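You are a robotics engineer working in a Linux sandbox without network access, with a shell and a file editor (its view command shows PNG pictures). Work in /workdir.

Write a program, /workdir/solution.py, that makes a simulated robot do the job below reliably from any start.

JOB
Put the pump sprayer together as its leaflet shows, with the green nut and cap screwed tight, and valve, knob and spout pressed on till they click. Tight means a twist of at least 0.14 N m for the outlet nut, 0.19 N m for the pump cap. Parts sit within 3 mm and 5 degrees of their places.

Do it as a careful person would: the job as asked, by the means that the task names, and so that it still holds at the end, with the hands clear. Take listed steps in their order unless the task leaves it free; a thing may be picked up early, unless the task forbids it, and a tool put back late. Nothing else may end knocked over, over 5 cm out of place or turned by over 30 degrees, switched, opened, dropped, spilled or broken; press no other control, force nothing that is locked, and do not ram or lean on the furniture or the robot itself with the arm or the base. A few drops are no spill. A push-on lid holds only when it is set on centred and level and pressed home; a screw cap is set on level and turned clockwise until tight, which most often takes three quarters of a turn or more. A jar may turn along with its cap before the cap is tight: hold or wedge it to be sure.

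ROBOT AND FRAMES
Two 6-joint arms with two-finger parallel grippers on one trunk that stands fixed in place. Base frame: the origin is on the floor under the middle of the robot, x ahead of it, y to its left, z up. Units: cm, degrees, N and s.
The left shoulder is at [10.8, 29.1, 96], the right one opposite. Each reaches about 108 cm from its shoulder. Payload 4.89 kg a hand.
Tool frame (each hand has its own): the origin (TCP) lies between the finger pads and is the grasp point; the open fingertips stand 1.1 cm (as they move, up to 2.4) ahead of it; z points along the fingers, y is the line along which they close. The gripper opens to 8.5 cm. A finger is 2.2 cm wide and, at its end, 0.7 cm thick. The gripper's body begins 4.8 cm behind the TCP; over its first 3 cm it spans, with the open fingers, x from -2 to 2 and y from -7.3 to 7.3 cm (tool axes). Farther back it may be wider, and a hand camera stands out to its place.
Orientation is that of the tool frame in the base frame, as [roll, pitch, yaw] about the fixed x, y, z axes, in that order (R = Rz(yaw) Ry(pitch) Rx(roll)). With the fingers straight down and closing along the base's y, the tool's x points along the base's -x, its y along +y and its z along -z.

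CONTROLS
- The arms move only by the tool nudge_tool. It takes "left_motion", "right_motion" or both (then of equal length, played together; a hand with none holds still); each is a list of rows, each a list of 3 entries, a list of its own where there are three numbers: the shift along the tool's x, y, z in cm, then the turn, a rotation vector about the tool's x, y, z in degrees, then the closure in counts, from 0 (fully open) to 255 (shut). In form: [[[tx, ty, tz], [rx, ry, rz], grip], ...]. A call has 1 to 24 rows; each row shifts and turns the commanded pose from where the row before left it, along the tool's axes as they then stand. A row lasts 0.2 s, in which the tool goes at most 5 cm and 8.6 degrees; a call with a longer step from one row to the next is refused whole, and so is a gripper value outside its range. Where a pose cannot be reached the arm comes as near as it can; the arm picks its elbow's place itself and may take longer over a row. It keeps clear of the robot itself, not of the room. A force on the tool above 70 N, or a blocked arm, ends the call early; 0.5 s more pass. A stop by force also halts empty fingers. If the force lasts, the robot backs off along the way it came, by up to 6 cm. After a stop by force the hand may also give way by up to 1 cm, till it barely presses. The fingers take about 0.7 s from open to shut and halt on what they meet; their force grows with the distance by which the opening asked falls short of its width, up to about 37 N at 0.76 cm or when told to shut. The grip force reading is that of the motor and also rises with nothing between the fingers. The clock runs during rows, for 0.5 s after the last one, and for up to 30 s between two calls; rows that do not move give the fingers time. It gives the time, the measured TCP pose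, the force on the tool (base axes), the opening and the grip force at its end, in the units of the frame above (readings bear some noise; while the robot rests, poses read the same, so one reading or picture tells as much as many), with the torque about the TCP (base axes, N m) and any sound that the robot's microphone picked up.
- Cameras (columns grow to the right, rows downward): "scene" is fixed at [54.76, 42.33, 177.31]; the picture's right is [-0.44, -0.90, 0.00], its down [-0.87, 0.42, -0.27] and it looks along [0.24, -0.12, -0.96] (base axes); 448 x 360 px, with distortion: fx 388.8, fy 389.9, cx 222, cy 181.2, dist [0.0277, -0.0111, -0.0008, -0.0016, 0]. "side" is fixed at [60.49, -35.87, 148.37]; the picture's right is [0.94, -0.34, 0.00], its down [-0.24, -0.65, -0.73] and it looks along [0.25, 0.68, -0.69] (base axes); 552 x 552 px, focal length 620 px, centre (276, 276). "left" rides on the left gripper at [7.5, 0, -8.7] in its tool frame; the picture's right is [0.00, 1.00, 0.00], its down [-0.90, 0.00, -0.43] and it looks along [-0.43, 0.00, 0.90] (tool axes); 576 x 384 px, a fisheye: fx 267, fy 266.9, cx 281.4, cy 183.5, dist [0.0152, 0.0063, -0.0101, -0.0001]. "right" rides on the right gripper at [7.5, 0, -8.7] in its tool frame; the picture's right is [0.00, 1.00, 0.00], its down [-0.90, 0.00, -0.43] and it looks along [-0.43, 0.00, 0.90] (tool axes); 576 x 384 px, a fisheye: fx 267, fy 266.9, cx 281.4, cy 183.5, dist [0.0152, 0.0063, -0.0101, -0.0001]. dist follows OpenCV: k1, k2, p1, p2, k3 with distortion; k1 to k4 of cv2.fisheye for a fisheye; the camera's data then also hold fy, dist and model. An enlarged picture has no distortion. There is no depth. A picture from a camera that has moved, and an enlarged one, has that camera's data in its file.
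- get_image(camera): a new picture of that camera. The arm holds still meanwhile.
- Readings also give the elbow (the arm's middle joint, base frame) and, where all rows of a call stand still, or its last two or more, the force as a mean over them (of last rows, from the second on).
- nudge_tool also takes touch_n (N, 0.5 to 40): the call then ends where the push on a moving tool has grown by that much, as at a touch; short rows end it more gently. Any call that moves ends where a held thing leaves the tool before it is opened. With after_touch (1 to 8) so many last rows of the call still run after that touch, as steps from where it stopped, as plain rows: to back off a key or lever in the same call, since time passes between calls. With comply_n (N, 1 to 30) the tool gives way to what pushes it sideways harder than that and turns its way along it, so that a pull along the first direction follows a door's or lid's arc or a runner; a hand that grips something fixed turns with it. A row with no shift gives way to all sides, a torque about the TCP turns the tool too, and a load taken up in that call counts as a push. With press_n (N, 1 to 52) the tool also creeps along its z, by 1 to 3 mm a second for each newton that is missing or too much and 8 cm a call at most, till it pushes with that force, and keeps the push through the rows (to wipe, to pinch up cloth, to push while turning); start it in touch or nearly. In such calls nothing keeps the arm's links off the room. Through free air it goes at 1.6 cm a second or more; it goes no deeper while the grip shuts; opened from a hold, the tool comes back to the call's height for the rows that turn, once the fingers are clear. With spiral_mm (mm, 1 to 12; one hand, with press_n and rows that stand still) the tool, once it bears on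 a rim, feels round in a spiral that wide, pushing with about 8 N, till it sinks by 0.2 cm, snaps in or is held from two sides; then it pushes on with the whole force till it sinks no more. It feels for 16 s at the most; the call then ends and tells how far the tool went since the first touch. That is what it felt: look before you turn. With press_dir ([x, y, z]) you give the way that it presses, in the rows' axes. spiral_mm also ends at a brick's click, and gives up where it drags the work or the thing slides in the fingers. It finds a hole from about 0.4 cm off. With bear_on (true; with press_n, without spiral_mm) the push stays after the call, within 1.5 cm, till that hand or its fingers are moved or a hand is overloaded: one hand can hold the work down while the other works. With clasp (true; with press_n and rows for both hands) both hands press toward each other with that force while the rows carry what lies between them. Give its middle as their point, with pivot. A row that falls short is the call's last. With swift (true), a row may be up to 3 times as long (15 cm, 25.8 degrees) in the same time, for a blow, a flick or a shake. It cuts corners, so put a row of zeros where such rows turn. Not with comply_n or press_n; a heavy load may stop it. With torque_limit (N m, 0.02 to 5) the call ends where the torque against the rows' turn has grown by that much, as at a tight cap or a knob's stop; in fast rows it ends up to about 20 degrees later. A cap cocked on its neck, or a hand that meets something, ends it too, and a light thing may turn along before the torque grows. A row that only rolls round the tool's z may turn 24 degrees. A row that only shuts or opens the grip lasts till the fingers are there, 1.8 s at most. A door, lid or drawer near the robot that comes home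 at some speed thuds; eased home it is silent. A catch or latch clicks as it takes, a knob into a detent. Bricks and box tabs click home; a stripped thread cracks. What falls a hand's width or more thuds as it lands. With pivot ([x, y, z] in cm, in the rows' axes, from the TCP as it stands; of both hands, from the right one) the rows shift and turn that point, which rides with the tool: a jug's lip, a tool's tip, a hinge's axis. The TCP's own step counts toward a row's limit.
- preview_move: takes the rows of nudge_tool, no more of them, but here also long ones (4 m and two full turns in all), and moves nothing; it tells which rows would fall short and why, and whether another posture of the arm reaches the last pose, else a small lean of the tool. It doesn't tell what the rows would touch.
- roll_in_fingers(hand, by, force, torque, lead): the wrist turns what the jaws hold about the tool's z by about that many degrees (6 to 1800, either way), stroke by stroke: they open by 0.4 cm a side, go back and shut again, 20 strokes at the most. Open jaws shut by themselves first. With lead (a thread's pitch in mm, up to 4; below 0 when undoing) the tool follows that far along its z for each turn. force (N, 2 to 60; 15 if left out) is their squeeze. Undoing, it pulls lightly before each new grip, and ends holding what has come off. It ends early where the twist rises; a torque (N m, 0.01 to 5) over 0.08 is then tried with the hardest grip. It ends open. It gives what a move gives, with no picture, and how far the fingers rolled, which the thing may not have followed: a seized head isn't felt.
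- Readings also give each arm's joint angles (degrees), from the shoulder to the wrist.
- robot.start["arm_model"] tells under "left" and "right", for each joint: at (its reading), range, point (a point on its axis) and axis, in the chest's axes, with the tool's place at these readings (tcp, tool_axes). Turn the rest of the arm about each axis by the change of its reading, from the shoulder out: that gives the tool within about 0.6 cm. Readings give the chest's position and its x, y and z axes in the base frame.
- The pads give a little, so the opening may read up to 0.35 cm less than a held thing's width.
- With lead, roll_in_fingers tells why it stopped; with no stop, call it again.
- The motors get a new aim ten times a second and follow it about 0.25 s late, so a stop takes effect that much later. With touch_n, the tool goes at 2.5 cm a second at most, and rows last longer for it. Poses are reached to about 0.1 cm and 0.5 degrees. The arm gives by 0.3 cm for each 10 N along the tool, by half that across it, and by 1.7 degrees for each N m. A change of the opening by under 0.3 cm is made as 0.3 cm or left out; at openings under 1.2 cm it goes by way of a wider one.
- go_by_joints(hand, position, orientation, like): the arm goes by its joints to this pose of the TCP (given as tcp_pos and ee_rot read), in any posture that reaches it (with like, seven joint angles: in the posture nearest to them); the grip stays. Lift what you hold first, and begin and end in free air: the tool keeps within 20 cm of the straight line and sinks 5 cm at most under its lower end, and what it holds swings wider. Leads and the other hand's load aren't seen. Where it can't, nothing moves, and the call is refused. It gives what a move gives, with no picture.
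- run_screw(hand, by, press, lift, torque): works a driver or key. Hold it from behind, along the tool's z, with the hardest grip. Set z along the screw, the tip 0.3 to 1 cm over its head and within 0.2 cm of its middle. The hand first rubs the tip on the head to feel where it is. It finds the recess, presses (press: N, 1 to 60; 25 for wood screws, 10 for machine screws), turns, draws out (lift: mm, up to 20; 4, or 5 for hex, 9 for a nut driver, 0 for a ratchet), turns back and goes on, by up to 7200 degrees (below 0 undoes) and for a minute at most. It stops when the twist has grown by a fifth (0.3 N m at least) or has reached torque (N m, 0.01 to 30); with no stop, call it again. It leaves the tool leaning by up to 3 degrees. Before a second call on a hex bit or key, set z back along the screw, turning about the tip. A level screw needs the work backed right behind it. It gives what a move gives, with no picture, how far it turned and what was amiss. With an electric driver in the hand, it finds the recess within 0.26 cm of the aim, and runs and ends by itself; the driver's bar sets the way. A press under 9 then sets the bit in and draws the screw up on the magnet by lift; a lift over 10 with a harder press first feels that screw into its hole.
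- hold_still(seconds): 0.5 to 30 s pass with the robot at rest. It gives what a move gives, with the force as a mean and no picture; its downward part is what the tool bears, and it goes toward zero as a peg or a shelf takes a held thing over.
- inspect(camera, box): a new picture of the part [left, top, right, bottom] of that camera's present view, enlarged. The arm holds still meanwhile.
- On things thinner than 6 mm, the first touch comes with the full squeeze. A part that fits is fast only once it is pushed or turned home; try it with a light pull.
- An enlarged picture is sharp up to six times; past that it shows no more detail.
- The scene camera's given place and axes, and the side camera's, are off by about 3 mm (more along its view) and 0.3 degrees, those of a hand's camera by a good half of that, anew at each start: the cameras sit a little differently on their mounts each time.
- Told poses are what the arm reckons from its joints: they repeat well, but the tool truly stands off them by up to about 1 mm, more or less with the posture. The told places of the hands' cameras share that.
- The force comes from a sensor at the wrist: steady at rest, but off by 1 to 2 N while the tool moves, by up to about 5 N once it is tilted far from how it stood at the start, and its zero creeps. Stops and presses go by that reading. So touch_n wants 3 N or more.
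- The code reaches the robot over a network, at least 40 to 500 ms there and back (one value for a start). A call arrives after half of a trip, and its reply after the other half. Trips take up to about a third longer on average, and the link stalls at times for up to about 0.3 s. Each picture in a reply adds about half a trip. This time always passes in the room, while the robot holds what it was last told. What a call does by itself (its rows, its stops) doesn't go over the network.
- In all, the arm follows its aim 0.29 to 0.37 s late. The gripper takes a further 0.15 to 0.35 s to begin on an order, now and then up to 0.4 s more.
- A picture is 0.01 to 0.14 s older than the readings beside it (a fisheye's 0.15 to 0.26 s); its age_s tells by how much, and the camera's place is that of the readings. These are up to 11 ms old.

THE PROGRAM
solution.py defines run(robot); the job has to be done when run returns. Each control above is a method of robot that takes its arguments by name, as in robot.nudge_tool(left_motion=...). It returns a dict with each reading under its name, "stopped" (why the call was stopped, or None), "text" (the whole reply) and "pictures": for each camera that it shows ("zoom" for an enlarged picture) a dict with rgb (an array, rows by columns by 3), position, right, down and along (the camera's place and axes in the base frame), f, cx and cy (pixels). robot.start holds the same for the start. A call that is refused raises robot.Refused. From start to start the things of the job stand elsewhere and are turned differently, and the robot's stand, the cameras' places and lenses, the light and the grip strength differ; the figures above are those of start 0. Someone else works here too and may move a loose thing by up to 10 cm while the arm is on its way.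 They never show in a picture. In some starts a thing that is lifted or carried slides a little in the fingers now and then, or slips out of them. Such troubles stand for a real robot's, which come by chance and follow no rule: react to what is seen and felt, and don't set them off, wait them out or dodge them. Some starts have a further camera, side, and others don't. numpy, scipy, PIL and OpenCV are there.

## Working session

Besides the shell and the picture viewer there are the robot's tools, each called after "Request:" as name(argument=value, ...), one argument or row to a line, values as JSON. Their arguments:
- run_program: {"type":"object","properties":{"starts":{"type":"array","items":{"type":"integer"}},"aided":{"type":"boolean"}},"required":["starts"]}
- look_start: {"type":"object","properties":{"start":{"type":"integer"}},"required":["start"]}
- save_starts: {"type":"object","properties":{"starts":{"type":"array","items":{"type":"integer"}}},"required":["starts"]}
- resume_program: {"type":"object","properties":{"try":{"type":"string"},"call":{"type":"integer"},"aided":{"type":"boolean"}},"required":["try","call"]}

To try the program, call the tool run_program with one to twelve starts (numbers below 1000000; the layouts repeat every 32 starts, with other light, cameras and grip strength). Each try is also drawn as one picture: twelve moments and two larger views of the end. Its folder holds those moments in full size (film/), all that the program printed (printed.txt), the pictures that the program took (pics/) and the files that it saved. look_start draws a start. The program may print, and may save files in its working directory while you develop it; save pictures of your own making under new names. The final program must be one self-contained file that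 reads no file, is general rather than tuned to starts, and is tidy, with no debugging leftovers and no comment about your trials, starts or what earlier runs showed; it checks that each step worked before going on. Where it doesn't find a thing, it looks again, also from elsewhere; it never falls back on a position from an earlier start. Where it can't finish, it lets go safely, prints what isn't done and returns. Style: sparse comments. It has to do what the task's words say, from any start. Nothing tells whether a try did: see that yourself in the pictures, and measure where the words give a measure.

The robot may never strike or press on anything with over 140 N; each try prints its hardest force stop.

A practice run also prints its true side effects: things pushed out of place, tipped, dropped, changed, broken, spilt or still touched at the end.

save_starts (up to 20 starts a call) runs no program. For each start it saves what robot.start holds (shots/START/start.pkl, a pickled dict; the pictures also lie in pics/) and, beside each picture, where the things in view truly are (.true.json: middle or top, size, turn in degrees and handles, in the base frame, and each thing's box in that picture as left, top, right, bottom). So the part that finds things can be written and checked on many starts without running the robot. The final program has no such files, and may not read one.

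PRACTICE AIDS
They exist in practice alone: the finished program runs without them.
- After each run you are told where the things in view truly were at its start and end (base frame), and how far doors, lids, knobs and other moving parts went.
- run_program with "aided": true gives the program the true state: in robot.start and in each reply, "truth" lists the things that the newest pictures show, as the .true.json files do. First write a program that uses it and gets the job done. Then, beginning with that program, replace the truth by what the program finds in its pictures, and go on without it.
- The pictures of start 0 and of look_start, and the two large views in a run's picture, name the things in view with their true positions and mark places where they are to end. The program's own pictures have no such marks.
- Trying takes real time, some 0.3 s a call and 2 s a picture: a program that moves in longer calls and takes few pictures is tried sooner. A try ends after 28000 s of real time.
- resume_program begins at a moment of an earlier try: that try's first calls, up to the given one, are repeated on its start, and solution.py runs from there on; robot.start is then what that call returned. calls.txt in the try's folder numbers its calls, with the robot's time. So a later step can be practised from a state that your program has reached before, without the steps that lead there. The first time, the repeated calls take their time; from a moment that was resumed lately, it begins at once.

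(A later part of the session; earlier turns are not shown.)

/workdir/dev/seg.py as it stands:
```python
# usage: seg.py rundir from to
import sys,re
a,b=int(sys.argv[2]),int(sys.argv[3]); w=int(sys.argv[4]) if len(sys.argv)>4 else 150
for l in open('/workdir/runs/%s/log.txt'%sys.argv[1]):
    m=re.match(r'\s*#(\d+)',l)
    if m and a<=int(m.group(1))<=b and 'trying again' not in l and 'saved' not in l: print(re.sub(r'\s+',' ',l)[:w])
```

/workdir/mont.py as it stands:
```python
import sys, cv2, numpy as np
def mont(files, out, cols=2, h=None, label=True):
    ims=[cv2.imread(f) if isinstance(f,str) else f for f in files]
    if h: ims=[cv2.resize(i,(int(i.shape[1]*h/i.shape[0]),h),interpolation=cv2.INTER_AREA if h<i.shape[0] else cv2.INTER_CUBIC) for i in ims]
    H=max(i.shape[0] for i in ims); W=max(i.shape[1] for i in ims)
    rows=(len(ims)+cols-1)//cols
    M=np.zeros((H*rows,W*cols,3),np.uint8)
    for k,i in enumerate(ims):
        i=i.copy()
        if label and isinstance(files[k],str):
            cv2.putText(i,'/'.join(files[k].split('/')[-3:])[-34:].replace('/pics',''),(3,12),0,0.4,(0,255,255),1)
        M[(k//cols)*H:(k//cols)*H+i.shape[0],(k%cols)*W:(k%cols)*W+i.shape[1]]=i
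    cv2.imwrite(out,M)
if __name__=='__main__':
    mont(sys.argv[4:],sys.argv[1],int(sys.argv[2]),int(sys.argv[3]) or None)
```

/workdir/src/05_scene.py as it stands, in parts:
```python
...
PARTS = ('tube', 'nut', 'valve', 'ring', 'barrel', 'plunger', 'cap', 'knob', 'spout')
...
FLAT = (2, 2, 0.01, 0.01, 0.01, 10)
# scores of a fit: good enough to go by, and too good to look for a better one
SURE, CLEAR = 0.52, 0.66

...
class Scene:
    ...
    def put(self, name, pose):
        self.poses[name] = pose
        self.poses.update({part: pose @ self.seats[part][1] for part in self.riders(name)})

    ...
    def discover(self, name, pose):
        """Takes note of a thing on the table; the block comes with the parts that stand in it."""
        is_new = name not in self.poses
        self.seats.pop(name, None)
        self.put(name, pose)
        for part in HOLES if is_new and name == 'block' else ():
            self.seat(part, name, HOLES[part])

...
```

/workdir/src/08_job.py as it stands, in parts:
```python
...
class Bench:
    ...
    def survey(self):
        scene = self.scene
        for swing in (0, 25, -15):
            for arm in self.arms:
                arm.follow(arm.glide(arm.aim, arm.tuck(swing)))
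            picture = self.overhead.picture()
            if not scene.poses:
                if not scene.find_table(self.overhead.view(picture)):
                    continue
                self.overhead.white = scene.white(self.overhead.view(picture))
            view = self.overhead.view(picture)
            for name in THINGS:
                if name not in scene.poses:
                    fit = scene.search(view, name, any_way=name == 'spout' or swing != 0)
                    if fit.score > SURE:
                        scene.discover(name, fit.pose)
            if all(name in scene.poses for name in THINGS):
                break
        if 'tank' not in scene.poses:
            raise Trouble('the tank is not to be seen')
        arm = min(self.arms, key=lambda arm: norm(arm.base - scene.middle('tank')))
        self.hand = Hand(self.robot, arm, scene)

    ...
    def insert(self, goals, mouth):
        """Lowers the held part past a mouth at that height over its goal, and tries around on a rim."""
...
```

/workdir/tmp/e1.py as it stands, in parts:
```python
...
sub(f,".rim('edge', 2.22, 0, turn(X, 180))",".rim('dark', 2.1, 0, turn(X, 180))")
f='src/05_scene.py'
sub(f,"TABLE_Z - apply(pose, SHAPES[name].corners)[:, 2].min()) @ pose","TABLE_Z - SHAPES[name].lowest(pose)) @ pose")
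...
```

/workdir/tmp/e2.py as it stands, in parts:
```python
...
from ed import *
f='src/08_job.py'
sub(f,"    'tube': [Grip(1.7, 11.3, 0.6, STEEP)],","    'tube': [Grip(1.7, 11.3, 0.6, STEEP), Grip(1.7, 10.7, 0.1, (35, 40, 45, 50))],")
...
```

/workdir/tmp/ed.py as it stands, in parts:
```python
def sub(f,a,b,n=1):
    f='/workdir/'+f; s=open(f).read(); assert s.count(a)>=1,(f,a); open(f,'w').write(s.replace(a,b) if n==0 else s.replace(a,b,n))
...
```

View /workdir/tmp/m.png

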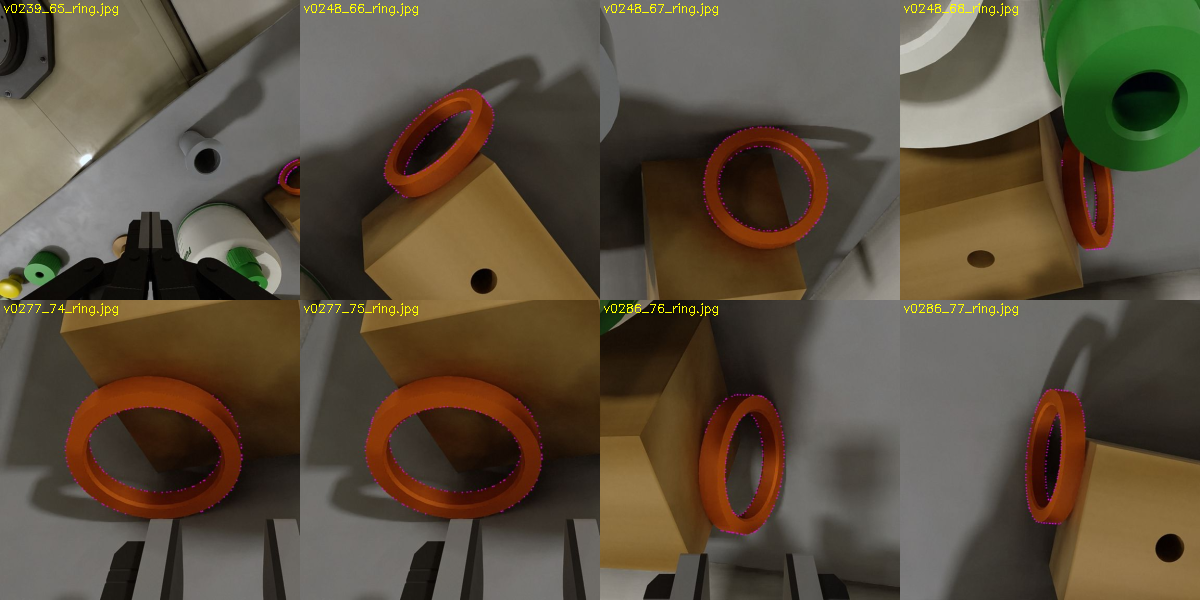

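```bash
cd /workdir && python3 - <<'EOF'
import sys; sys.path.insert(0,'tmp')
from ed import *
sub('src/05_scene.py','''# scores of a fit: good enough to go by, and too good to look for a better one
SURE, CLEAR = 0.52, 0.66''','''# scores of a fit: good enough from several sides, good enough in one view, and too good to doubt
FAIR, SURE, CLEAR = 0.46, 0.52, 0.66''')
f='src/08_job.py'
sub(f,'''            if fit.score > SURE:
                return scene.discover(name, fit.pose)''','''            if fit.score > (FAIR if name in PARTS else SURE):
                return scene.discover(name, fit.pose)''')
sub(f,'''            if fit.score > SURE:
                scene.put(part, fit.pose)''','''            if fit.score > FAIR:
                scene.put(part, fit.pose)''')
EOF
cat tmp/dropcfg.py; ./build.sh dev/hooks.py dev/e0.py tmp/dropcfg.py dev/drop.py
```

```text
DROPSEED=2; NDROP=4; DROPS=[]
2264 solution.py
```

Request:
run_program(
  starts=[36,38,39,40,42,44],
  aided=true,
)

```text
start 36: the program ran to its end; ended at 1088 s after 634 calls; force stops 0; side effects: none; picture: runs/040_start36/film.png
truly, at the start (base frame, cm): sprayer tank middle [72.5, -36.3, 78.5], turned -74.0 degrees; suction tube middle [77.5, -19.8, 79.1], turned -131.0 degrees; sealing ring middle [46.1, -42.1, 72.4], turned 5.0 degrees; pump barrel middle [94.1, -32.3, 76.9], turned -47.0 degrees; pump plunger middle [82.4, -24.1, 80.0], turned -131.0 degrees; outlet nut middle [54.8, -62.1, 73.4], turned 40.0 degrees; safety valve middle [66.7, -57.7, 73.2], turned -132.0 degrees; pump cap middle [60.5, -24.8, 73.5], turned 165.0 degrees; pump knob middle [63.0, -50.8, 73.5], turned -155.0 degrees; spray spout middle [54.5, -47.8, 72.9], turned 90.0 degrees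; spout rest middle [57.6, -37.4, 73.2], turned -135.0 degrees
truly, at the end (base frame, cm): sprayer tank middle [71.2, -35.3, 78.5], turned -95.0 degrees; suction tube middle [71.9, -27.8, 79.1], turned -156.0 degrees; sealing ring middle [71.4, -32.3, 82.8], turned 29.0 degrees; pump barrel middle [71.4, -32.4, 80.9], turned -65.0 degrees; pump plunger middle [71.4, -32.4, 83.7], turned -166.0 degrees; outlet nut middle [71.9, -27.8, 84.7], turned 141.0 degrees; safety valve middle [66.9, -31.9, 84.4], turned 12.0 degrees; pump cap middle [71.4, -32.3, 84.9], turned 116.0 degrees; pump knob middle [42.1, -69.6, 73.5], turned 14.0 degrees; spray spout middle [54.5, -47.8, 72.9], turned 90.0 degrees
DROPS ['knob', 'ring', 'spout', 'valve']
#630 Not mounted: knob, spout. The reason: the knob is not to be found.
real cpu 108

start 38: the program ran to its end; ended at 514 s after 185 calls; force stops 0; side effects: none; picture: runs/040_start38/film.png
truly, at the start (base frame, cm): sprayer tank middle [75.7, 30.6, 78.5], turned -35.0 degrees; suction tube middle [74.2, 49.8, 79.1], turned -108.0 degrees; sealing ring middle [58.5, 31.2, 72.4], turned 93.0 degrees; pump barrel middle [59.6, 26.0, 76.9], turned 23.0 degrees; pump plunger middle [80.4, 47.8, 80.0], turned -108.0 degrees; outlet nut middle [70.8, -2.6, 73.4], turned -116.0 degrees; safety valve middle [85.7, 4.8, 73.2], turned 4.0 degrees; pump cap middle [64.3, 9.7, 73.5], turned 20.0 degrees; pump knob middle [89.9, 13.2, 73.5], turned 77.0 degrees; spray spout middle [60.0, 36.1, 72.9], turned 67.0 degrees; spout rest middle [67.2, 19.3, 73.2], turned -90.0 degrees
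truly, at the end (base frame, cm): sprayer tank middle [75.7, 30.6, 78.5], turned -35.0 degrees; suction tube middle [73.5, 38.8, 72.6], turned -81.0 degrees; sealing ring middle [58.5, 31.2, 72.4], turned 93.0 degrees; pump barrel middle [59.6, 26.0, 76.9], turned 23.0 degrees; pump plunger middle [80.4, 47.8, 80.0], turned -108.0 degrees; outlet nut middle [70.8, -2.6, 73.4], turned -116.0 degrees; safety valve middle [85.7, 4.8, 73.2], turned 4.0 degrees; pump cap middle [64.3, 9.7, 73.5], turned 20.0 degrees; pump knob middle [89.9, 13.2, 73.5], turned 77.0 degrees; spray spout middle [76.5, 11.4, 72.9], turned 0.0 degrees
DROPS ['cap', 'plunger', 'tube', 'valve']
#181 Not mounted: tube, nut, valve, ring, barrel, plunger, cap, knob, spout. The reason: there is no room to take the tube.
real cpu 214

start 39: the program ran to its end; ended at 386 s after 171 calls; force stops 0; side effects: none; picture: runs/040_start39/film.png
truly, at the start (base frame, cm): sprayer tank middle [82.5, 33.4, 78.5], turned -2.0 degrees; suction tube middle [69.2, 47.4, 79.1], turned -94.0 degrees; sealing ring middle [94.8, 4.4, 72.4], turned 3.0 degrees; pump barrel middle [93.1, 51.0, 76.9], turned 144.0 degrees; pump plunger middle [75.6, 46.9, 80.0], turned -94.0 degrees; outlet nut middle [68.1, 32.3, 73.4], turned 51.0 degrees; safety valve middle [64.2, 12.3, 73.2], turned -89.0 degrees; pump cap middle [76.7, -3.1, 73.5], turned -101.0 degrees; pump knob middle [89.2, 11.8, 73.5], turned -116.0 degrees; spray spout middle [72.2, 3.9, 72.9], turned 9.0 degrees
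truly, at the end (base frame, cm): sprayer tank middle [82.5, 33.4, 78.5], turned -2.0 degrees; suction tube middle [78.0, 40.9, 72.6], turned -95.0 degrees; sealing ring middle [94.8, 4.4, 72.4], turned 3.0 degrees; pump barrel middle [93.1, 51.0, 76.9], turned 144.0 degrees; pump plunger middle [93.7, 23.4, 72.9], turned -33.0 degrees; outlet nut middle [68.1, 32.3, 73.4], turned 51.0 degrees; safety valve middle [64.2, 12.3, 73.2], turned -89.0 degrees; pump cap middle [76.7, -3.1, 73.5], turned -101.0 degrees; pump knob middle [89.2, 11.8, 73.5], turned -116.0 degrees; spray spout middle [72.2, 3.9, 72.9], turned 9.0 degrees
DROPS ['barrel', 'knob', 'nut', 'tube']
#168 Not mounted: tube, nut, valve, ring, barrel, plunger, cap, knob, spout. The reason: there is no room to take the tube.
real cpu 137

start 40: the program ran to its end; ended at 1565 s after 895 calls; force stops 0; side effects: none; picture: runs/040_start40/film.png
truly, at the start (base frame, cm): sprayer tank middle [83.3, 43.7, 78.5], turned -21.0 degrees; suction tube middle [70.1, 58.2, 79.1], turned -79.0 degrees; sealing ring middle [79.8, 8.7, 72.4], turned -6.0 degrees; pump barrel middle [64.9, 44.3, 76.9], turned -150.0 degrees; pump plunger middle [76.4, 59.5, 80.0], turned -79.0 degrees; outlet nut middle [62.8, 11.7, 73.4], turned -7.0 degrees; safety valve middle [85.6, 26.4, 73.2], turned 175.0 degrees; pump cap middle [64.5, 29.8, 73.5], turned 96.0 degrees; pump knob middle [76.9, 16.4, 73.5], turned 87.0 degrees; spray spout middle [62.5, 19.7, 72.9], turned 50.0 degrees; parts block middle [76.2, 59.5, 75.7], turned -79.0 degrees
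truly, at the end (base frame, cm): sprayer tank middle [83.4, 44.2, 78.5], turned -32.0 degrees; suction tube middle [77.0, 48.1, 79.1], turned -150.0 degrees; sealing ring middle [80.9, 45.7, 82.8], turned -5.0 degrees; pump barrel middle [80.8, 45.7, 80.9], turned -150.0 degrees; pump plunger middle [80.8, 45.7, 83.6], turned -37.0 degrees; outlet nut middle [76.9, 48.2, 84.7], turned 63.0 degrees; safety valve middle [78.4, 41.8, 84.4], turned -100.0 degrees; pump cap middle [80.8, 45.7, 84.9], turned 97.0 degrees; pump knob middle [80.8, 45.7, 90.6], turned 105.0 degrees; spray spout middle [75.8, 48.9, 87.4], turned -32.0 degrees
DROPS ['barrel', 'plunger', 'ring', 'spout']
real cpu 369

start 42: the program ran to its end; ended at 681 s after 327 calls; force stops 0; side effects: ps valve on the floor; picture: runs/040_start42/film.png
truly, at the start (base frame, cm): sprayer tank middle [91.6, 38.2, 78.5], turned 3.0 degrees; suction tube middle [84.1, 53.9, 79.1], turned -83.0 degrees; sealing ring middle [84.9, 4.8, 72.4], turned 121.0 degrees; pump barrel middle [98.5, 17.3, 76.9], turned 158.0 degrees; pump plunger middle [90.6, 54.7, 80.0], turned -83.0 degrees; outlet nut middle [106.5, 11.0, 73.4], turned -160.0 degrees; safety valve middle [76.9, 39.5, 73.2], turned -59.0 degrees; pump cap middle [81.4, 13.1, 73.5], turned 91.0 degrees; pump knob middle [71.8, 23.4, 73.5], turned 69.0 degrees; spray spout middle [98.8, 7.8, 72.9], turned 123.0 degrees
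truly, at the end (base frame, cm): sprayer tank middle [91.6, 39.0, 78.5], turned 8.0 degrees; suction tube middle [84.1, 38.0, 79.1], turned -117.0 degrees; sealing ring middle [84.9, 4.8, 72.4], turned 121.0 degrees; pump barrel middle [92.1, 10.2, 73.8], turned 149.0 degrees; pump plunger middle [90.6, 54.7, 80.0], turned -83.0 degrees; outlet nut middle [84.1, 38.0, 84.7], turned 98.0 degrees; safety valve middle [78.1, 47.4, 1.6], turned 44.0 degrees; pump cap middle [81.4, 13.1, 73.5], turned 91.0 degrees; pump knob middle [71.8, 23.4, 73.5], turned 69.0 degrees; spray spout middle [98.8, 7.8, 72.9], turned 123.0 degrees
DROPS ['barrel', 'knob', 'ring', 'valve']
#322 Not mounted: valve, ring, barrel, plunger, cap, knob, spout. The reason: the valve is not to be found.
real cpu 90

start 44: the program ran to its end; ended at 1015 s after 583 calls; force stops 0; side effects: none; picture: runs/040_start44/film.png
truly, at the start (base frame, cm): sprayer tank middle [88.0, 34.8, 78.5], turned 81.0 degrees; suction tube middle [73.2, 51.0, 79.1], turned -62.0 degrees; sealing ring middle [81.8, 7.1, 72.4], turned -59.0 degrees; pump barrel middle [85.7, 20.0, 76.9], turned -36.0 degrees; pump plunger middle [78.9, 54.1, 80.0], turned -62.0 degrees; outlet nut middle [64.5, 21.0, 73.4], turned -169.0 degrees; safety valve middle [71.6, 5.9, 73.2], turned -18.0 degrees; pump cap middle [72.5, 16.1, 73.5], turned 81.0 degrees; pump knob middle [64.3, 44.2, 73.5], turned -3.0 degrees; spray spout middle [81.6, 6.6, 73.5], turned 153.0 degrees
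truly, at the end (base frame, cm): sprayer tank middle [87.9, 34.2, 78.5], turned 75.0 degrees; suction tube middle [85.9, 26.8, 79.1], turned -81.0 degrees; sealing ring middle [87.1, 31.4, 82.8], turned -49.0 degrees; pump barrel middle [87.1, 31.3, 80.9], turned -70.0 degrees; pump plunger middle [87.1, 31.2, 83.6], turned -83.0 degrees; outlet nut middle [85.9, 26.9, 84.7], turned 175.0 degrees; safety valve middle [91.6, 30.1, 84.4], turned 143.0 degrees; pump cap middle [87.1, 31.3, 84.8], turned 127.0 degrees; pump knob middle [87.1, 31.3, 90.6], turned -18.0 degrees; spray spout middle [85.6, 25.6, 87.4], turned 75.0 degrees
DROPS ['cap', 'plunger', 'ring', 'valve']
real cpu 174
```

```bash
cd /workdir; for s in 36 38 39 40 42 44; do echo "== $s"; grep -E "DROP|TROUBLE|MAKE ROOM|found| at \[|done " runs/040_start$s/log.txt | sed -e 's/ < .*//' -e 's/truth@[0-9]* //' -e 's/PRINT //' | awk '/ done /{print $1,$3,$4; next}{print}' | cut -c1-110 | head -32; done
```

```text
== 36
#46 done tube
#154 done nut
#167 t286    at [ 66.77 -57.7   73.31] tilt 90 [66.7, -57.7, 73.2] tilt 90 yaw -132.0
#173 t302 DROP valve [ 67. -59.  76.]
#176 t306 TROUBLE the valve left the fingers
#190 t326    at [ 65.23 -59.69  73.26] tilt 90 [65.2, -59.7, 73.2] tilt 90 yaw -90.0
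#190 t326 found [ 65.23 -59.69  73.26] [-1. -0.  0.] [65.2, -59.7, 73.2] tilt 90 yaw -90.0 cpu 2.6
#200 t346    at [ 65.25 -59.65  73.27] tilt 90 [65.2, -59.7, 73.2] tilt 90 yaw -90.0
#208 t368 TROUBLE the valve left the fingers
#222 t389    at [ 67.24 -48.57  73.36] tilt 90 [67.2, -48.6, 73.3] tilt 90 yaw -169.0
#222 t389 found [ 67.24 -48.57  73.36] [ 0.19 -0.98 -0.  ] [67.2, -48.6, 73.3] tilt 90 yaw -169.0 cpu 5.3
#231 t410    at [ 63.15 -50.82  73.51] tilt 6 [63.0, -50.8, 73.5] tilt 0 yaw -155.0
#231 t410    at [ 67.28 -48.6   73.32] tilt 90 [67.2, -48.6, 73.3] tilt 90 yaw -169.0
#268 t484 TROUBLE the valve left the fingers
#282 t504    at [ 55.87 -59.33  73.32] tilt 90 [55.8, -59.4, 73.3] tilt 90 yaw -138.0
#282 t504 found [ 55.87 -59.33  73.32] [-0.67  0.74 -0.  ] [55.8, -59.4, 73.3] tilt 90 yaw -138.0 cpu 2.7
#291 t523    at [ 55.86 -59.32  73.25] tilt 90 [55.8, -59.4, 73.3] tilt 90 yaw -138.0
#327 done valve
#336 t603 DROP ring [ 54. -39.  77.]
#339 t607 TROUBLE the ring left the fingers
#353 t628    at [ 53.9  -38.27  72.78] tilt 7 [53.8, -38.3, 72.8] tilt 8 yaw 43.0
#353 t628 found [ 53.9  -38.27  72.78] [-0.12 -0.04  0.99] [53.8, -38.3, 72.8] tilt 8 yaw 43.0 cpu 4.5
#362 t647    at [ 53.9  -38.3   72.88] tilt 8 [53.8, -38.3, 72.8] tilt 8 yaw 43.0
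#380 done ring
#402 done barrel
#422 done plunger
#561 done cap
#570 t990 DROP knob [ 69. -38.  94.]
#573 t995 TROUBLE the knob left the fingers
#588 t1019 TROUBLE the knob is not seen in its place
#630 t1079 Not mounted: knob, spout. The reason: the knob is not to be found.
== 38
#34 t85 DROP tube [70. 38. 85.]
#37 t89 TROUBLE the tube left the fingers
#52 t114 TROUBLE the tube is not seen in its place
#63 t134    at [73.45 38.69 72.46] tilt 87 [73.5, 38.8, 72.6] tilt 88 yaw -81.0
#63 t134 found [73.45 38.69 72.46] [ 1.   -0.02  0.05] [73.5, 38.8, 72.6] tilt 88 yaw -81.0 cpu 4.4
#73 t157    at [73.46 38.7  72.43] tilt 86 [73.5, 38.8, 72.6] tilt 88 yaw -81.0
#73 t157 MAKE ROOM tube spout cpu 13
#97 t228    at [73.43 38.7  72.56] tilt 88 [73.5, 38.8, 72.6] tilt 88 yaw -81.0
#97 t228 MAKE ROOM tube None cpu 7
#97 t228 TROUBLE there is no room to take the tube
#110 t266    at [73.47 38.69 72.59] tilt 87 [73.5, 38.8, 72.6] tilt 88 yaw -81.0
#110 t266 MAKE ROOM tube None cpu 7
#110 t266 TROUBLE there is no room to take the tube
#122 t303    at [73.47 38.68 72.58] tilt 88 [73.5, 38.8, 72.6] tilt 88 yaw -81.0
#122 t303 MAKE ROOM tube None cpu 7
#122 t303 TROUBLE there is no room to take the tube
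#134 t340    at [73.45 38.7  72.56] tilt 88 [73.5, 38.8, 72.6] tilt 88 yaw -81.0
#134 t340 MAKE ROOM tube None cpu 8
#134 t340 TROUBLE there is no room to take the tube
#146 t377    at [73.45 38.69 72.44] tilt 87 [73.5, 38.8, 72.6] tilt 88 yaw -81.0
#146 t377 MAKE ROOM tube None cpu 7
#146 t377 TROUBLE there is no room to take the tube
#158 t414    at [73.46 38.7  72.58] tilt 88 [73.5, 38.8, 72.6] tilt 88 yaw -81.0
#158 t414 MAKE ROOM tube None cpu 8
#158 t414 TROUBLE there is no room to take the tube
#170 t452    at [73.46 38.72 72.57] tilt 88 [73.5, 38.8, 72.6] tilt 88 yaw -81.0
#170 t452 MAKE ROOM tube None cpu 8
#170 t452 TROUBLE there is no room to take the tube
#181 t489    at [73.47 38.7  72.58] tilt 88 [73.5, 38.8, 72.6] tilt 88 yaw -81.0
#181 t489 MAKE ROOM tube None cpu 8
#181 t489 TROUBLE there is no room to take the tube
== 39
#34 t60 DROP tube [72. 41. 83.]
#37 t64 TROUBLE the tube left the fingers
#51 t85    at [78.06 40.88 72.68] tilt 87 [78.0, 40.9, 72.6] tilt 88 yaw -95.0
#51 t85 found [78.06 40.88 72.68] [ 1.   -0.07  0.05] [78.0, 40.9, 72.6] tilt 88 yaw -95.0 cpu 4.0
#60 t103    at [78.06 40.86 72.6 ] tilt 87 [78.0, 40.9, 72.6] tilt 88 yaw -95.0
#60 t103 MAKE ROOM tube plunger cpu 8
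#84 t161    at [78.06 40.88 72.67] tilt 87 [78.0, 40.9, 72.6] tilt 88 yaw -95.0
#84 t161 MAKE ROOM tube None cpu 5
#84 t161 TROUBLE there is no room to take the tube
#96 t191    at [78.1  40.87 72.58] tilt 87 [78.0, 40.9, 72.6] tilt 88 yaw -95.0
#96 t191 MAKE ROOM tube None cpu 6
#96 t191 TROUBLE there is no room to take the tube
#108 t221    at [78.06 40.88 72.66] tilt 87 [78.0, 40.9, 72.6] tilt 88 yaw -95.0
#108 t221 MAKE ROOM tube None cpu 5
#108 t221 TROUBLE there is no room to take the tube
#120 t250    at [78.1  40.87 72.68] tilt 88 [78.0, 40.9, 72.6] tilt 88 yaw -95.0
#120 t250 MAKE ROOM tube None cpu 5
#120 t250 TROUBLE there is no room to take the tube
#132 t279    at [78.06 40.88 72.72] tilt 87 [78.0, 40.9, 72.6] tilt 88 yaw -95.0
#132 t279 MAKE ROOM tube None cpu 6
#132 t279 TROUBLE there is no room to take the tube
#144 t309    at [78.08 40.86 72.69] tilt 88 [78.0, 40.9, 72.6] tilt 88 yaw -95.0
#144 t309 MAKE ROOM tube None cpu 6
#144 t309 TROUBLE there is no room to take the tube
#156 t339    at [78.09 40.87 72.69] tilt 87 [78.0, 40.9, 72.6] tilt 88 yaw -95.0
#156 t339 MAKE ROOM tube None cpu 6
#156 t339 TROUBLE there is no room to take the tube
#168 t370    at [78.06 40.88 72.65] tilt 87 [78.0, 40.9, 72.6] tilt 88 yaw -95.0
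#168 t370 MAKE ROOM tube None cpu 6
#168 t370 TROUBLE there is no room to take the tube
== 40
#40 t69 TROUBLE the tube left the fingers
#47 done tube
#60 t99    at [62.75 11.8  73.37] tilt 90 [62.8, 11.7, 73.4] tilt 90 yaw -7.0
#164 done nut
#222 done valve
#231 t368 DROP ring [80.  9. 77.]
#234 t371 TROUBLE the ring left the fingers
#249 t394    at [80.93 10.92 72.34] tilt 0 [81.0, 10.9, 72.4] tilt 0 yaw -14.0
#249 t394 found [80.93 10.92 72.34] [ 0. -0.  1.] [81.0, 10.9, 72.4] tilt 0 yaw -14.0 cpu 0.9
#258 t409    at [76.86 16.49 73.44] tilt 0 [76.9, 16.4, 73.5] tilt 0 yaw 87.0
#258 t409    at [80.91 10.89 72.31] tilt 0 [81.0, 10.9, 72.4] tilt 0 yaw -14.0
#276 done ring
#285 t450 DROP barrel [81. 46. 88.]
#288 t454 TROUBLE the barrel left the fingers
#295 done barrel
#304 t475 DROP plunger [79. 49. 88.]
#307 t479 TROUBLE the plunger left the fingers
#322 t502 TROUBLE the plunger is not seen in its place
#333 t524    at [68.51 47.73 72.89] tilt 93 [68.6, 47.8, 72.9] tilt 93 yaw 105.0
#333 t524 found [68.51 47.73 72.89] [-0.95 -0.3  -0.04] [68.6, 47.8, 72.9] tilt 93 yaw 105.0 cpu 11.7
#342 t544    at [68.6  47.77 72.88] tilt 93 [68.6, 47.8, 72.9] tilt 93 yaw 105.0
#369 t595 found [83.26 44.77 78.5 ] [-0. -0.  1.] [83.5, 44.6, 78.5] tilt 0 yaw -16.0 cpu 25.0
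#390 t641 found [83.26 44.77 78.5 ] [-0. -0.  1.] [83.5, 44.6, 78.5] tilt 0 yaw -16.0 cpu 24.9
#411 t688 found [83.26 44.77 78.5 ] [-0. -0.  1.] [83.5, 44.6, 78.5] tilt 0 yaw -16.0 cpu 25.1
#432 t733 found [83.35 44.9  78.5 ] [-0. -0.  1.] [83.6, 44.8, 78.5] tilt 0 yaw -14.0 cpu 23.9
#453 t784 found [83.36 44.95 78.5 ] [-0. -0.  1.] [83.6, 44.8, 78.5] tilt 0 yaw -14.0 cpu 28.9
#453 t784 TROUBLE the plunger cannot be lined up
#488 t851 found [83.36 44.95 78.5 ] [-0. -0.  1.] [83.6, 44.8, 78.5] tilt 0 yaw -14.0 cpu 26.1
#499 t888 found [83.58 44.94 78.5 ] [-0.  0.  1.] [83.6, 44.9, 78.5] tilt 0 yaw -12.0 cpu 12.7
#510 t914 found [83.58 44.96 78.5 ] [-0.  0.  1.] [83.6, 44.9, 78.5] tilt 0 yaw -12.0 cpu 12.5
#521 t940 found [83.56 44.96 78.5 ] [-0.  0.  1.] [83.6, 44.9, 78.5] tilt 0 yaw -12.0 cpu 13.5
#532 t970 found [83.57 44.96 78.5 ] [-0.  0.  1.] [83.6, 44.9, 78.5] tilt 0 yaw -12.0 cpu 13.0
== 42
#46 done tube
#56 t117    at [106.32  10.97  73.27] tilt 90 [106.5, 11.0, 73.4] tilt 90 yaw -160.0
#56 t117 MAKE ROOM nut barrel cpu 11
#65 t151 DROP barrel [95. 17. 74.]
#68 t156 TROUBLE the barrel left the fingers
#81 t182    at [106.37  10.98  73.24] tilt 91 [106.5, 11.0, 73.4] tilt 90 yaw -160.0
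#81 t182 MAKE ROOM nut None cpu 4
#129 t283    at [73.1  30.8  77.73] tilt 152 [70.5, 35.5, 74.0] tilt 0 yaw 87.0
#140 t309    at [70.42 35.41 73.95] tilt 0 [70.5, 35.5, 74.0] tilt 0 yaw 87.0
#140 t309 found [70.42 35.41 73.95] [ 0. -0.  1.] [70.5, 35.5, 74.0] tilt 0 yaw 87.0 cpu 4.8
#223 done nut
#232 t494 DROP valve [69. 37. 76.]
#235 t499 TROUBLE the valve left the fingers
#250 t527    at [69.9  35.52 73.27] tilt 104 [70.0, 35.6, 73.3] tilt 104 yaw -25.0
#250 t527 found [69.9  35.52 73.27] [-0.13 -0.96 -0.23] [70.0, 35.6, 73.3] tilt 104 yaw -25.0 cpu 2.8
#259 t546    at [69.9  35.54 73.28] tilt 102 [70.0, 35.6, 73.3] tilt 104 yaw -25.0
#267 t570 TROUBLE the valve left the fingers
#322 t667 Not mounted: valve, ring, barrel, plunger, cap, knob, spout. The reason: the valve is not to be foun
== 44
#48 done tube
#61 t123    at [64.49 20.99 73.39] tilt 90 [64.5, 21.0, 73.4] tilt 90 yaw -169.0
#161 done nut
#170 t313 DROP valve [68.  5. 76.]
#173 t317 TROUBLE the valve left the fingers
#187 t336    at [68.61  6.2  73.25] tilt 90 [68.6, 6.2, 73.3] tilt 90 yaw 88.0
#187 t336 found [68.61  6.2  73.25] [ 1.   -0.04 -0.  ] [68.6, 6.2, 73.3] tilt 90 yaw 88.0 cpu 2.5
#196 t353    at [68.6   6.21 73.25] tilt 90 [68.6, 6.2, 73.3] tilt 90 yaw 88.0
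#232 done valve
#242 t434    at [81.58  6.6  73.42] tilt 91 [81.6, 6.6, 73.5] tilt 93 yaw 153.0
#242 t434    at [81.86  7.1  72.38] tilt 0 [81.8, 7.1, 72.4] tilt 0 yaw -59.0
#242 t434 MAKE ROOM ring spout cpu 10
#266 t500 DROP ring [82.  7. 78.]
#269 t505 TROUBLE the ring left the fingers
#283 t525    at [80.45  7.81 72.39] tilt 0 [80.4, 7.8, 72.4] tilt 0 yaw -60.0
#283 t525 found [80.45  7.81 72.39] [0. 0. 1.] [80.4, 7.8, 72.4] tilt 0 yaw -60.0 cpu 0.8
#293 t545    at [80.44  7.82 72.39] tilt 0 [80.4, 7.8, 72.4] tilt 0 yaw -60.0
#313 done ring
#335 done barrel
#344 t621 DROP plunger [88. 32. 88.]
#347 t625 TROUBLE the plunger left the fingers
#354 done plunger
#363 t648 DROP cap [77. 21. 75.]
#366 t652 TROUBLE the cap left the fingers
#380 t673    at [76.78 20.6  73.54] tilt 0 [76.8, 20.6, 73.5] tilt 0 yaw 81.0
#380 t673 found [76.78 20.6  73.54] [0. 0. 1.] [76.8, 20.6, 73.5] tilt 0 yaw 81.0 cpu 4.0
#389 t691    at [76.78 20.59 73.55] tilt 0 [76.8, 20.6, 73.5] tilt 0 yaw 81.0
#516 done cap
#538 done knob
#579 done spout
```

```bash
cd /workdir && python3 dev/seg.py 040_start42 259 272 190; python3 dev/seg.py 040_start36 200 209 190;  python3 dev/seg.py 040_start36 231 269 190
```

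```text
#259 t546 EXAMINE 4s v0259_49_valve 0.61 d [-0. 0.02 0. ] r [ 82.3 76.4 -69.8] 
#259 t546 at [69.9 35.54 73.28] tilt 102 truth@259 [70.0, 35.6, 73.3] tilt 104 yaw -25.0 
#259 t546 plan valve 4.65 up tilt 47 roll 85 cpu 0.6 
#261 t556 take valve [69.9 35.54 73.28] tilt 102 truth@261 [70.0, 35.6, 73.3] tilt 104 yaw -25.0 
#265 t564 took valve 2.48 2.5 35.7 [-3.6 -0.1 -2.8] 
 #266 t569 nudge_tool: row 20 (left hand): the held thing left the tool 
 #267 t570 hold_still: thud 
#267 t570 TROUBLE the valve left the fingers < mount bring fetch set_down hover travel travel check 
#267 t570 free_hand None 
#270 t575 PRINT STUDY valve 
#270 t575 PRINT FIND valve 
#272 t576 SEARCH 0.0s v0272_52_valve none 
#200 t346 EXAMINE 1s v0200_36_valve 0.75 d [0.02 0.04 0.01] r [-127.2 0.4 127. ] 
#200 t346 at [ 65.25 -59.65 73.27] tilt 90 truth@200 [65.2, -59.7, 73.2] tilt 90 yaw -90.0 
#200 t346 plan valve 3.12 lie tilt 0 roll -29 cpu 2.6 
#202 t356 take valve [ 65.25 -59.65 73.27] tilt 90 truth@202 [65.2, -59.7, 73.2] tilt 90 yaw -90.0 
#206 t362 took valve 2.44 2.5 38.4 [ 0.2 -0.2 0.1] 
 #207 t366 nudge_tool: row 15 (right hand): the held thing left the tool 
#208 t368 TROUBLE the valve left the fingers < mount bring fetch set_down hover travel travel check 
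#208 t368 free_hand None 
#231 t410 EXAMINE 6s v0231_43_knob 0.71 d [ 0.14 -0.13 0.01] r [ -1. -6. -49.9] 
#231 t410 at [ 63.15 -50.82 73.51] tilt 6 truth@231 [63.0, -50.8, 73.5] tilt 0 yaw -155.0 
#231 t410 EXAMINE 2s v0231_46_valve 0.67 d [ 0.04 -0.04 -0.04] r [ 60.9 74.3 -60.9] 
#231 t410 at [ 67.28 -48.6 73.32] tilt 90 truth@231 [67.2, -48.6, 73.3] tilt 90 yaw -169.0 
#231 t410 plan valve 4.6 lie tilt 0 roll -30 cpu 2.8 
#233 t426 take valve [ 67.28 -48.6 73.32] tilt 90 truth@233 [67.2, -48.6, 73.3] tilt 90 yaw -169.0 
#237 t433 took valve 3.2 3.2 38.7 [ 0. -1. 0.4] 
#240 t438 fit v0240_49_valve 0.68 d [-0.06 -0.03 0.1 ] r [-0. 0.6 0.1] 
#240 t438 fit v0240_50_valve 0.69 d [-0.07 -0.03 0.11] r [-0.1 3.3 0.2] 
#241 t439 lower from [ 20.74 -28.2 3.49] truth@241 [54.7, -62.3, 75.5] tilt 90 yaw -90.0 
 #242 t442 nudge_tool: row 8 (right hand): touch 
#242 t442 lowered to [ 20.78 -28.15 1.18] [0.5 0. 2.3] 
#244 t445 plan valve 4.37 up tilt 45 roll -20 cpu 0.9 
#248 t452 fit v0248_51_valve 0.90 d [-0.17 -0.98 0.05] r [ 0. -0.1 0.4] 
#248 t452 fit v0248_52_valve 0.90 d [-0.17 -0.98 0.05] r [ 0.2 0. -179.6] 
#248 t452 take valve [ 54.66 -63.29 73.24] tilt 90 truth@248 [54.7, -63.4, 73.3] tilt 90 yaw -92.0 
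#252 t458 took valve 2.48 2.5 38.9 [1.1 0.6 1.5] 
#255 t464 fit v0255_53_valve 0.68 d [-0.03 0.05 -0.02] r [ 0.2 0.4 -0.2] 
#255 t464 fit v0255_54_valve 0.68 d [-0.03 0.05 -0.02] r [ 0.2 0.4 -0.2] 
#256 t465 lower from [ 22.83 -22.68 2.24] truth@256 [58.9, -62.1, 75.8] tilt 1 yaw -60.0 
 #257 t467 nudge_tool: row 8 (right hand): touch 
#257 t467 lowered to [ 22.82 -22.62 0.02] [0.8 1.1 1.8] 
#259 t470 plan valve 1.76 mount tilt 0 roll 20 cpu 0.1 
#263 t475 fit v0263_55_valve 0.94 d [-0.21 0.2 -0.04] r [-0.4 -0.2 0. ] 
#263 t475 take valve [ 58.92 -62.06 73.59] tilt 0 truth@263 [58.9, -62.1, 73.6] tilt 0 yaw -60.0 
 #267 t482 nudge_tool: row 2 (right hand): the held thing left the tool 
#268 t484 TROUBLE the valve left the fingers < mount bring fetch pick_up take check 
#268 t484 free_hand None 
```

```bash
cd /workdir && python3 dev/seg.py 040_start40 342 392 170 | head -50
```

```text
#342 t544 EXAMINE 6s v0342_75_plunger 0.77 d [ 0.09 0.04 -0.01] r [ 120.8 18.4 -115.3] 
#342 t544 at [68.6 47.77 72.88] tilt 93 truth@342 [68.6, 47.8, 72.9] tilt 93 yaw 105.0 
#342 t544 plan plunger 5.74 mount tilt 43 roll 0 cpu 0.1 
#343 t555 take plunger [68.6 47.77 72.88] tilt 93 truth@343 [68.6, 47.8, 72.9] tilt 93 yaw 105.0 
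#347 t561 took plunger 1.2 1.2 41.9 [-1.4 -0.6 -0.6] 
#351 t569 fit v0351_78_plunger 0.67 d [0.13 0.06 0.03] r [-0.1 0.9 -0.2] 
#351 t569 fit v0351_79_plunger 0.68 d [-0.38 0.01 -0.37] r [ 0. -5.4 0.1] 
#351 t569 fit v0351_80_tank none 
#351 t569 fit v0351_81_tank none 
#354 t573 fit v0354_82_tank none 
#354 t573 fit v0354_83_tank none 
#354 t573 PRINT FIND tank 
#356 t575 SEARCH 3.7s v0356_84_tank none 
#359 t582 SEARCH 7.4s v0359_85_tank 0.50 d [0. 0. 0.] r [0. 0. 0.] 
#369 t595 SEARCH 13.1s v0369_86_tank 0.82 d [0. 0. 0.] r [0. 0. 0.] 
#369 t595 found [83.26 44.77 78.5 ] [-0. -0. 1.] truth@369 [83.5, 44.6, 78.5] tilt 0 yaw -16.0 cpu 25.0 
#372 t616 fit v0372_87_plunger 0.69 d [0.07 0.01 0.03] r [0. 0.4 0. ] 
#372 t616 fit v0372_88_plunger 0.73 d [-0.17 0.02 -0.17] r [ 0. -2.5 0. ] 
#372 t616 fit v0372_89_tank none 
#372 t616 fit v0372_90_tank none 
#375 t619 fit v0375_91_tank none 
#375 t619 fit v0375_92_tank none 
#375 t619 PRINT FIND tank 
#377 t621 SEARCH 3.6s v0377_93_tank none 
#380 t629 SEARCH 6.7s v0380_94_tank 0.49 d [0. 0. 0.] r [0. 0. 0.] 
#390 t641 SEARCH 13.6s v0390_95_tank 0.82 d [0. 0. 0.] r [0. 0. 0.] 
#390 t641 found [83.26 44.77 78.5 ] [-0. -0. 1.] truth@390 [83.5, 44.6, 78.5] tilt 0 yaw -16.0 cpu 24.9 
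```

```bash
cd /workdir && python3 mont.py tmp/m.png 4 300 runs/040_start40/v0351_7[89]_plunger.jpg runs/040_start40/v0354_82_tank.jpg runs/040_start40/v0359_85_tank.jpg runs/040_start42/v0259_49_valve.jpg runs/040_start42/v0259_5[01]_valve.jpg runs/040_start39/v0060_*tube.jpg; grep -h "left the tool" runs/0[234]*_start*/log.txt | wc -l;  for f in runs/03[0-9]_start*/log.txt runs/040*/log.txt; do awk -v f=$f '/ took /{t=$0; n=$1} /left the tool/{print f, t, "||", $1,$2,$4,$5}' $f; done | cut -c1-150
```

```text
11
runs/030_start4/log.txt #215 t362 took ring 0.84 0.9 34.5 [ 0.3 -0.1  0. ] || #216 t365 row 12
runs/035_start11/log.txt #484 t794 took spout 2.08 2.08 34.9 [-1.5 -0.3  0.8] || #485 t796 row 5
runs/036_start34/log.txt  || #33 t62 row 6
runs/036_start34/log.txt #197 t334 took valve 3.2 3.2 30.9 [-0.8  0.9 -0.5] || #198 t336 row 4
runs/036_start34/log.txt #282 t473 took ring 0.85 0.9 30.7 [ 0.3  0.6 -0.3] || #283 t476 row 5
runs/036_start36/log.txt #287 t455 took barrel 4.04 4.08 39.0 [ 0.1 -0.4  0.2] || #288 t457 row 5
runs/036_start36/log.txt #302 t485 took barrel 4.04 4.08 38.7 [ 0.2  0.2 -0.9] || #325 t517 row 13
runs/040_start36/log.txt #206 t362 took valve 2.44 2.5 38.4 [ 0.2 -0.2  0.1] || #207 t366 row 15
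runs/040_start36/log.txt #252 t458 took valve 2.48 2.5 38.9 [1.1 0.6 1.5] || #267 t482 row 2
runs/040_start40/log.txt #33 t57 took tube 1.68 1.7 41.7 [-0.3  0.1 -0.3] || #40 t69 row 22
runs/040_start42/log.txt #265 t564 took valve 2.48 2.5 35.7 [-3.6 -0.1 -2.8] || #266 t569 row 20
```

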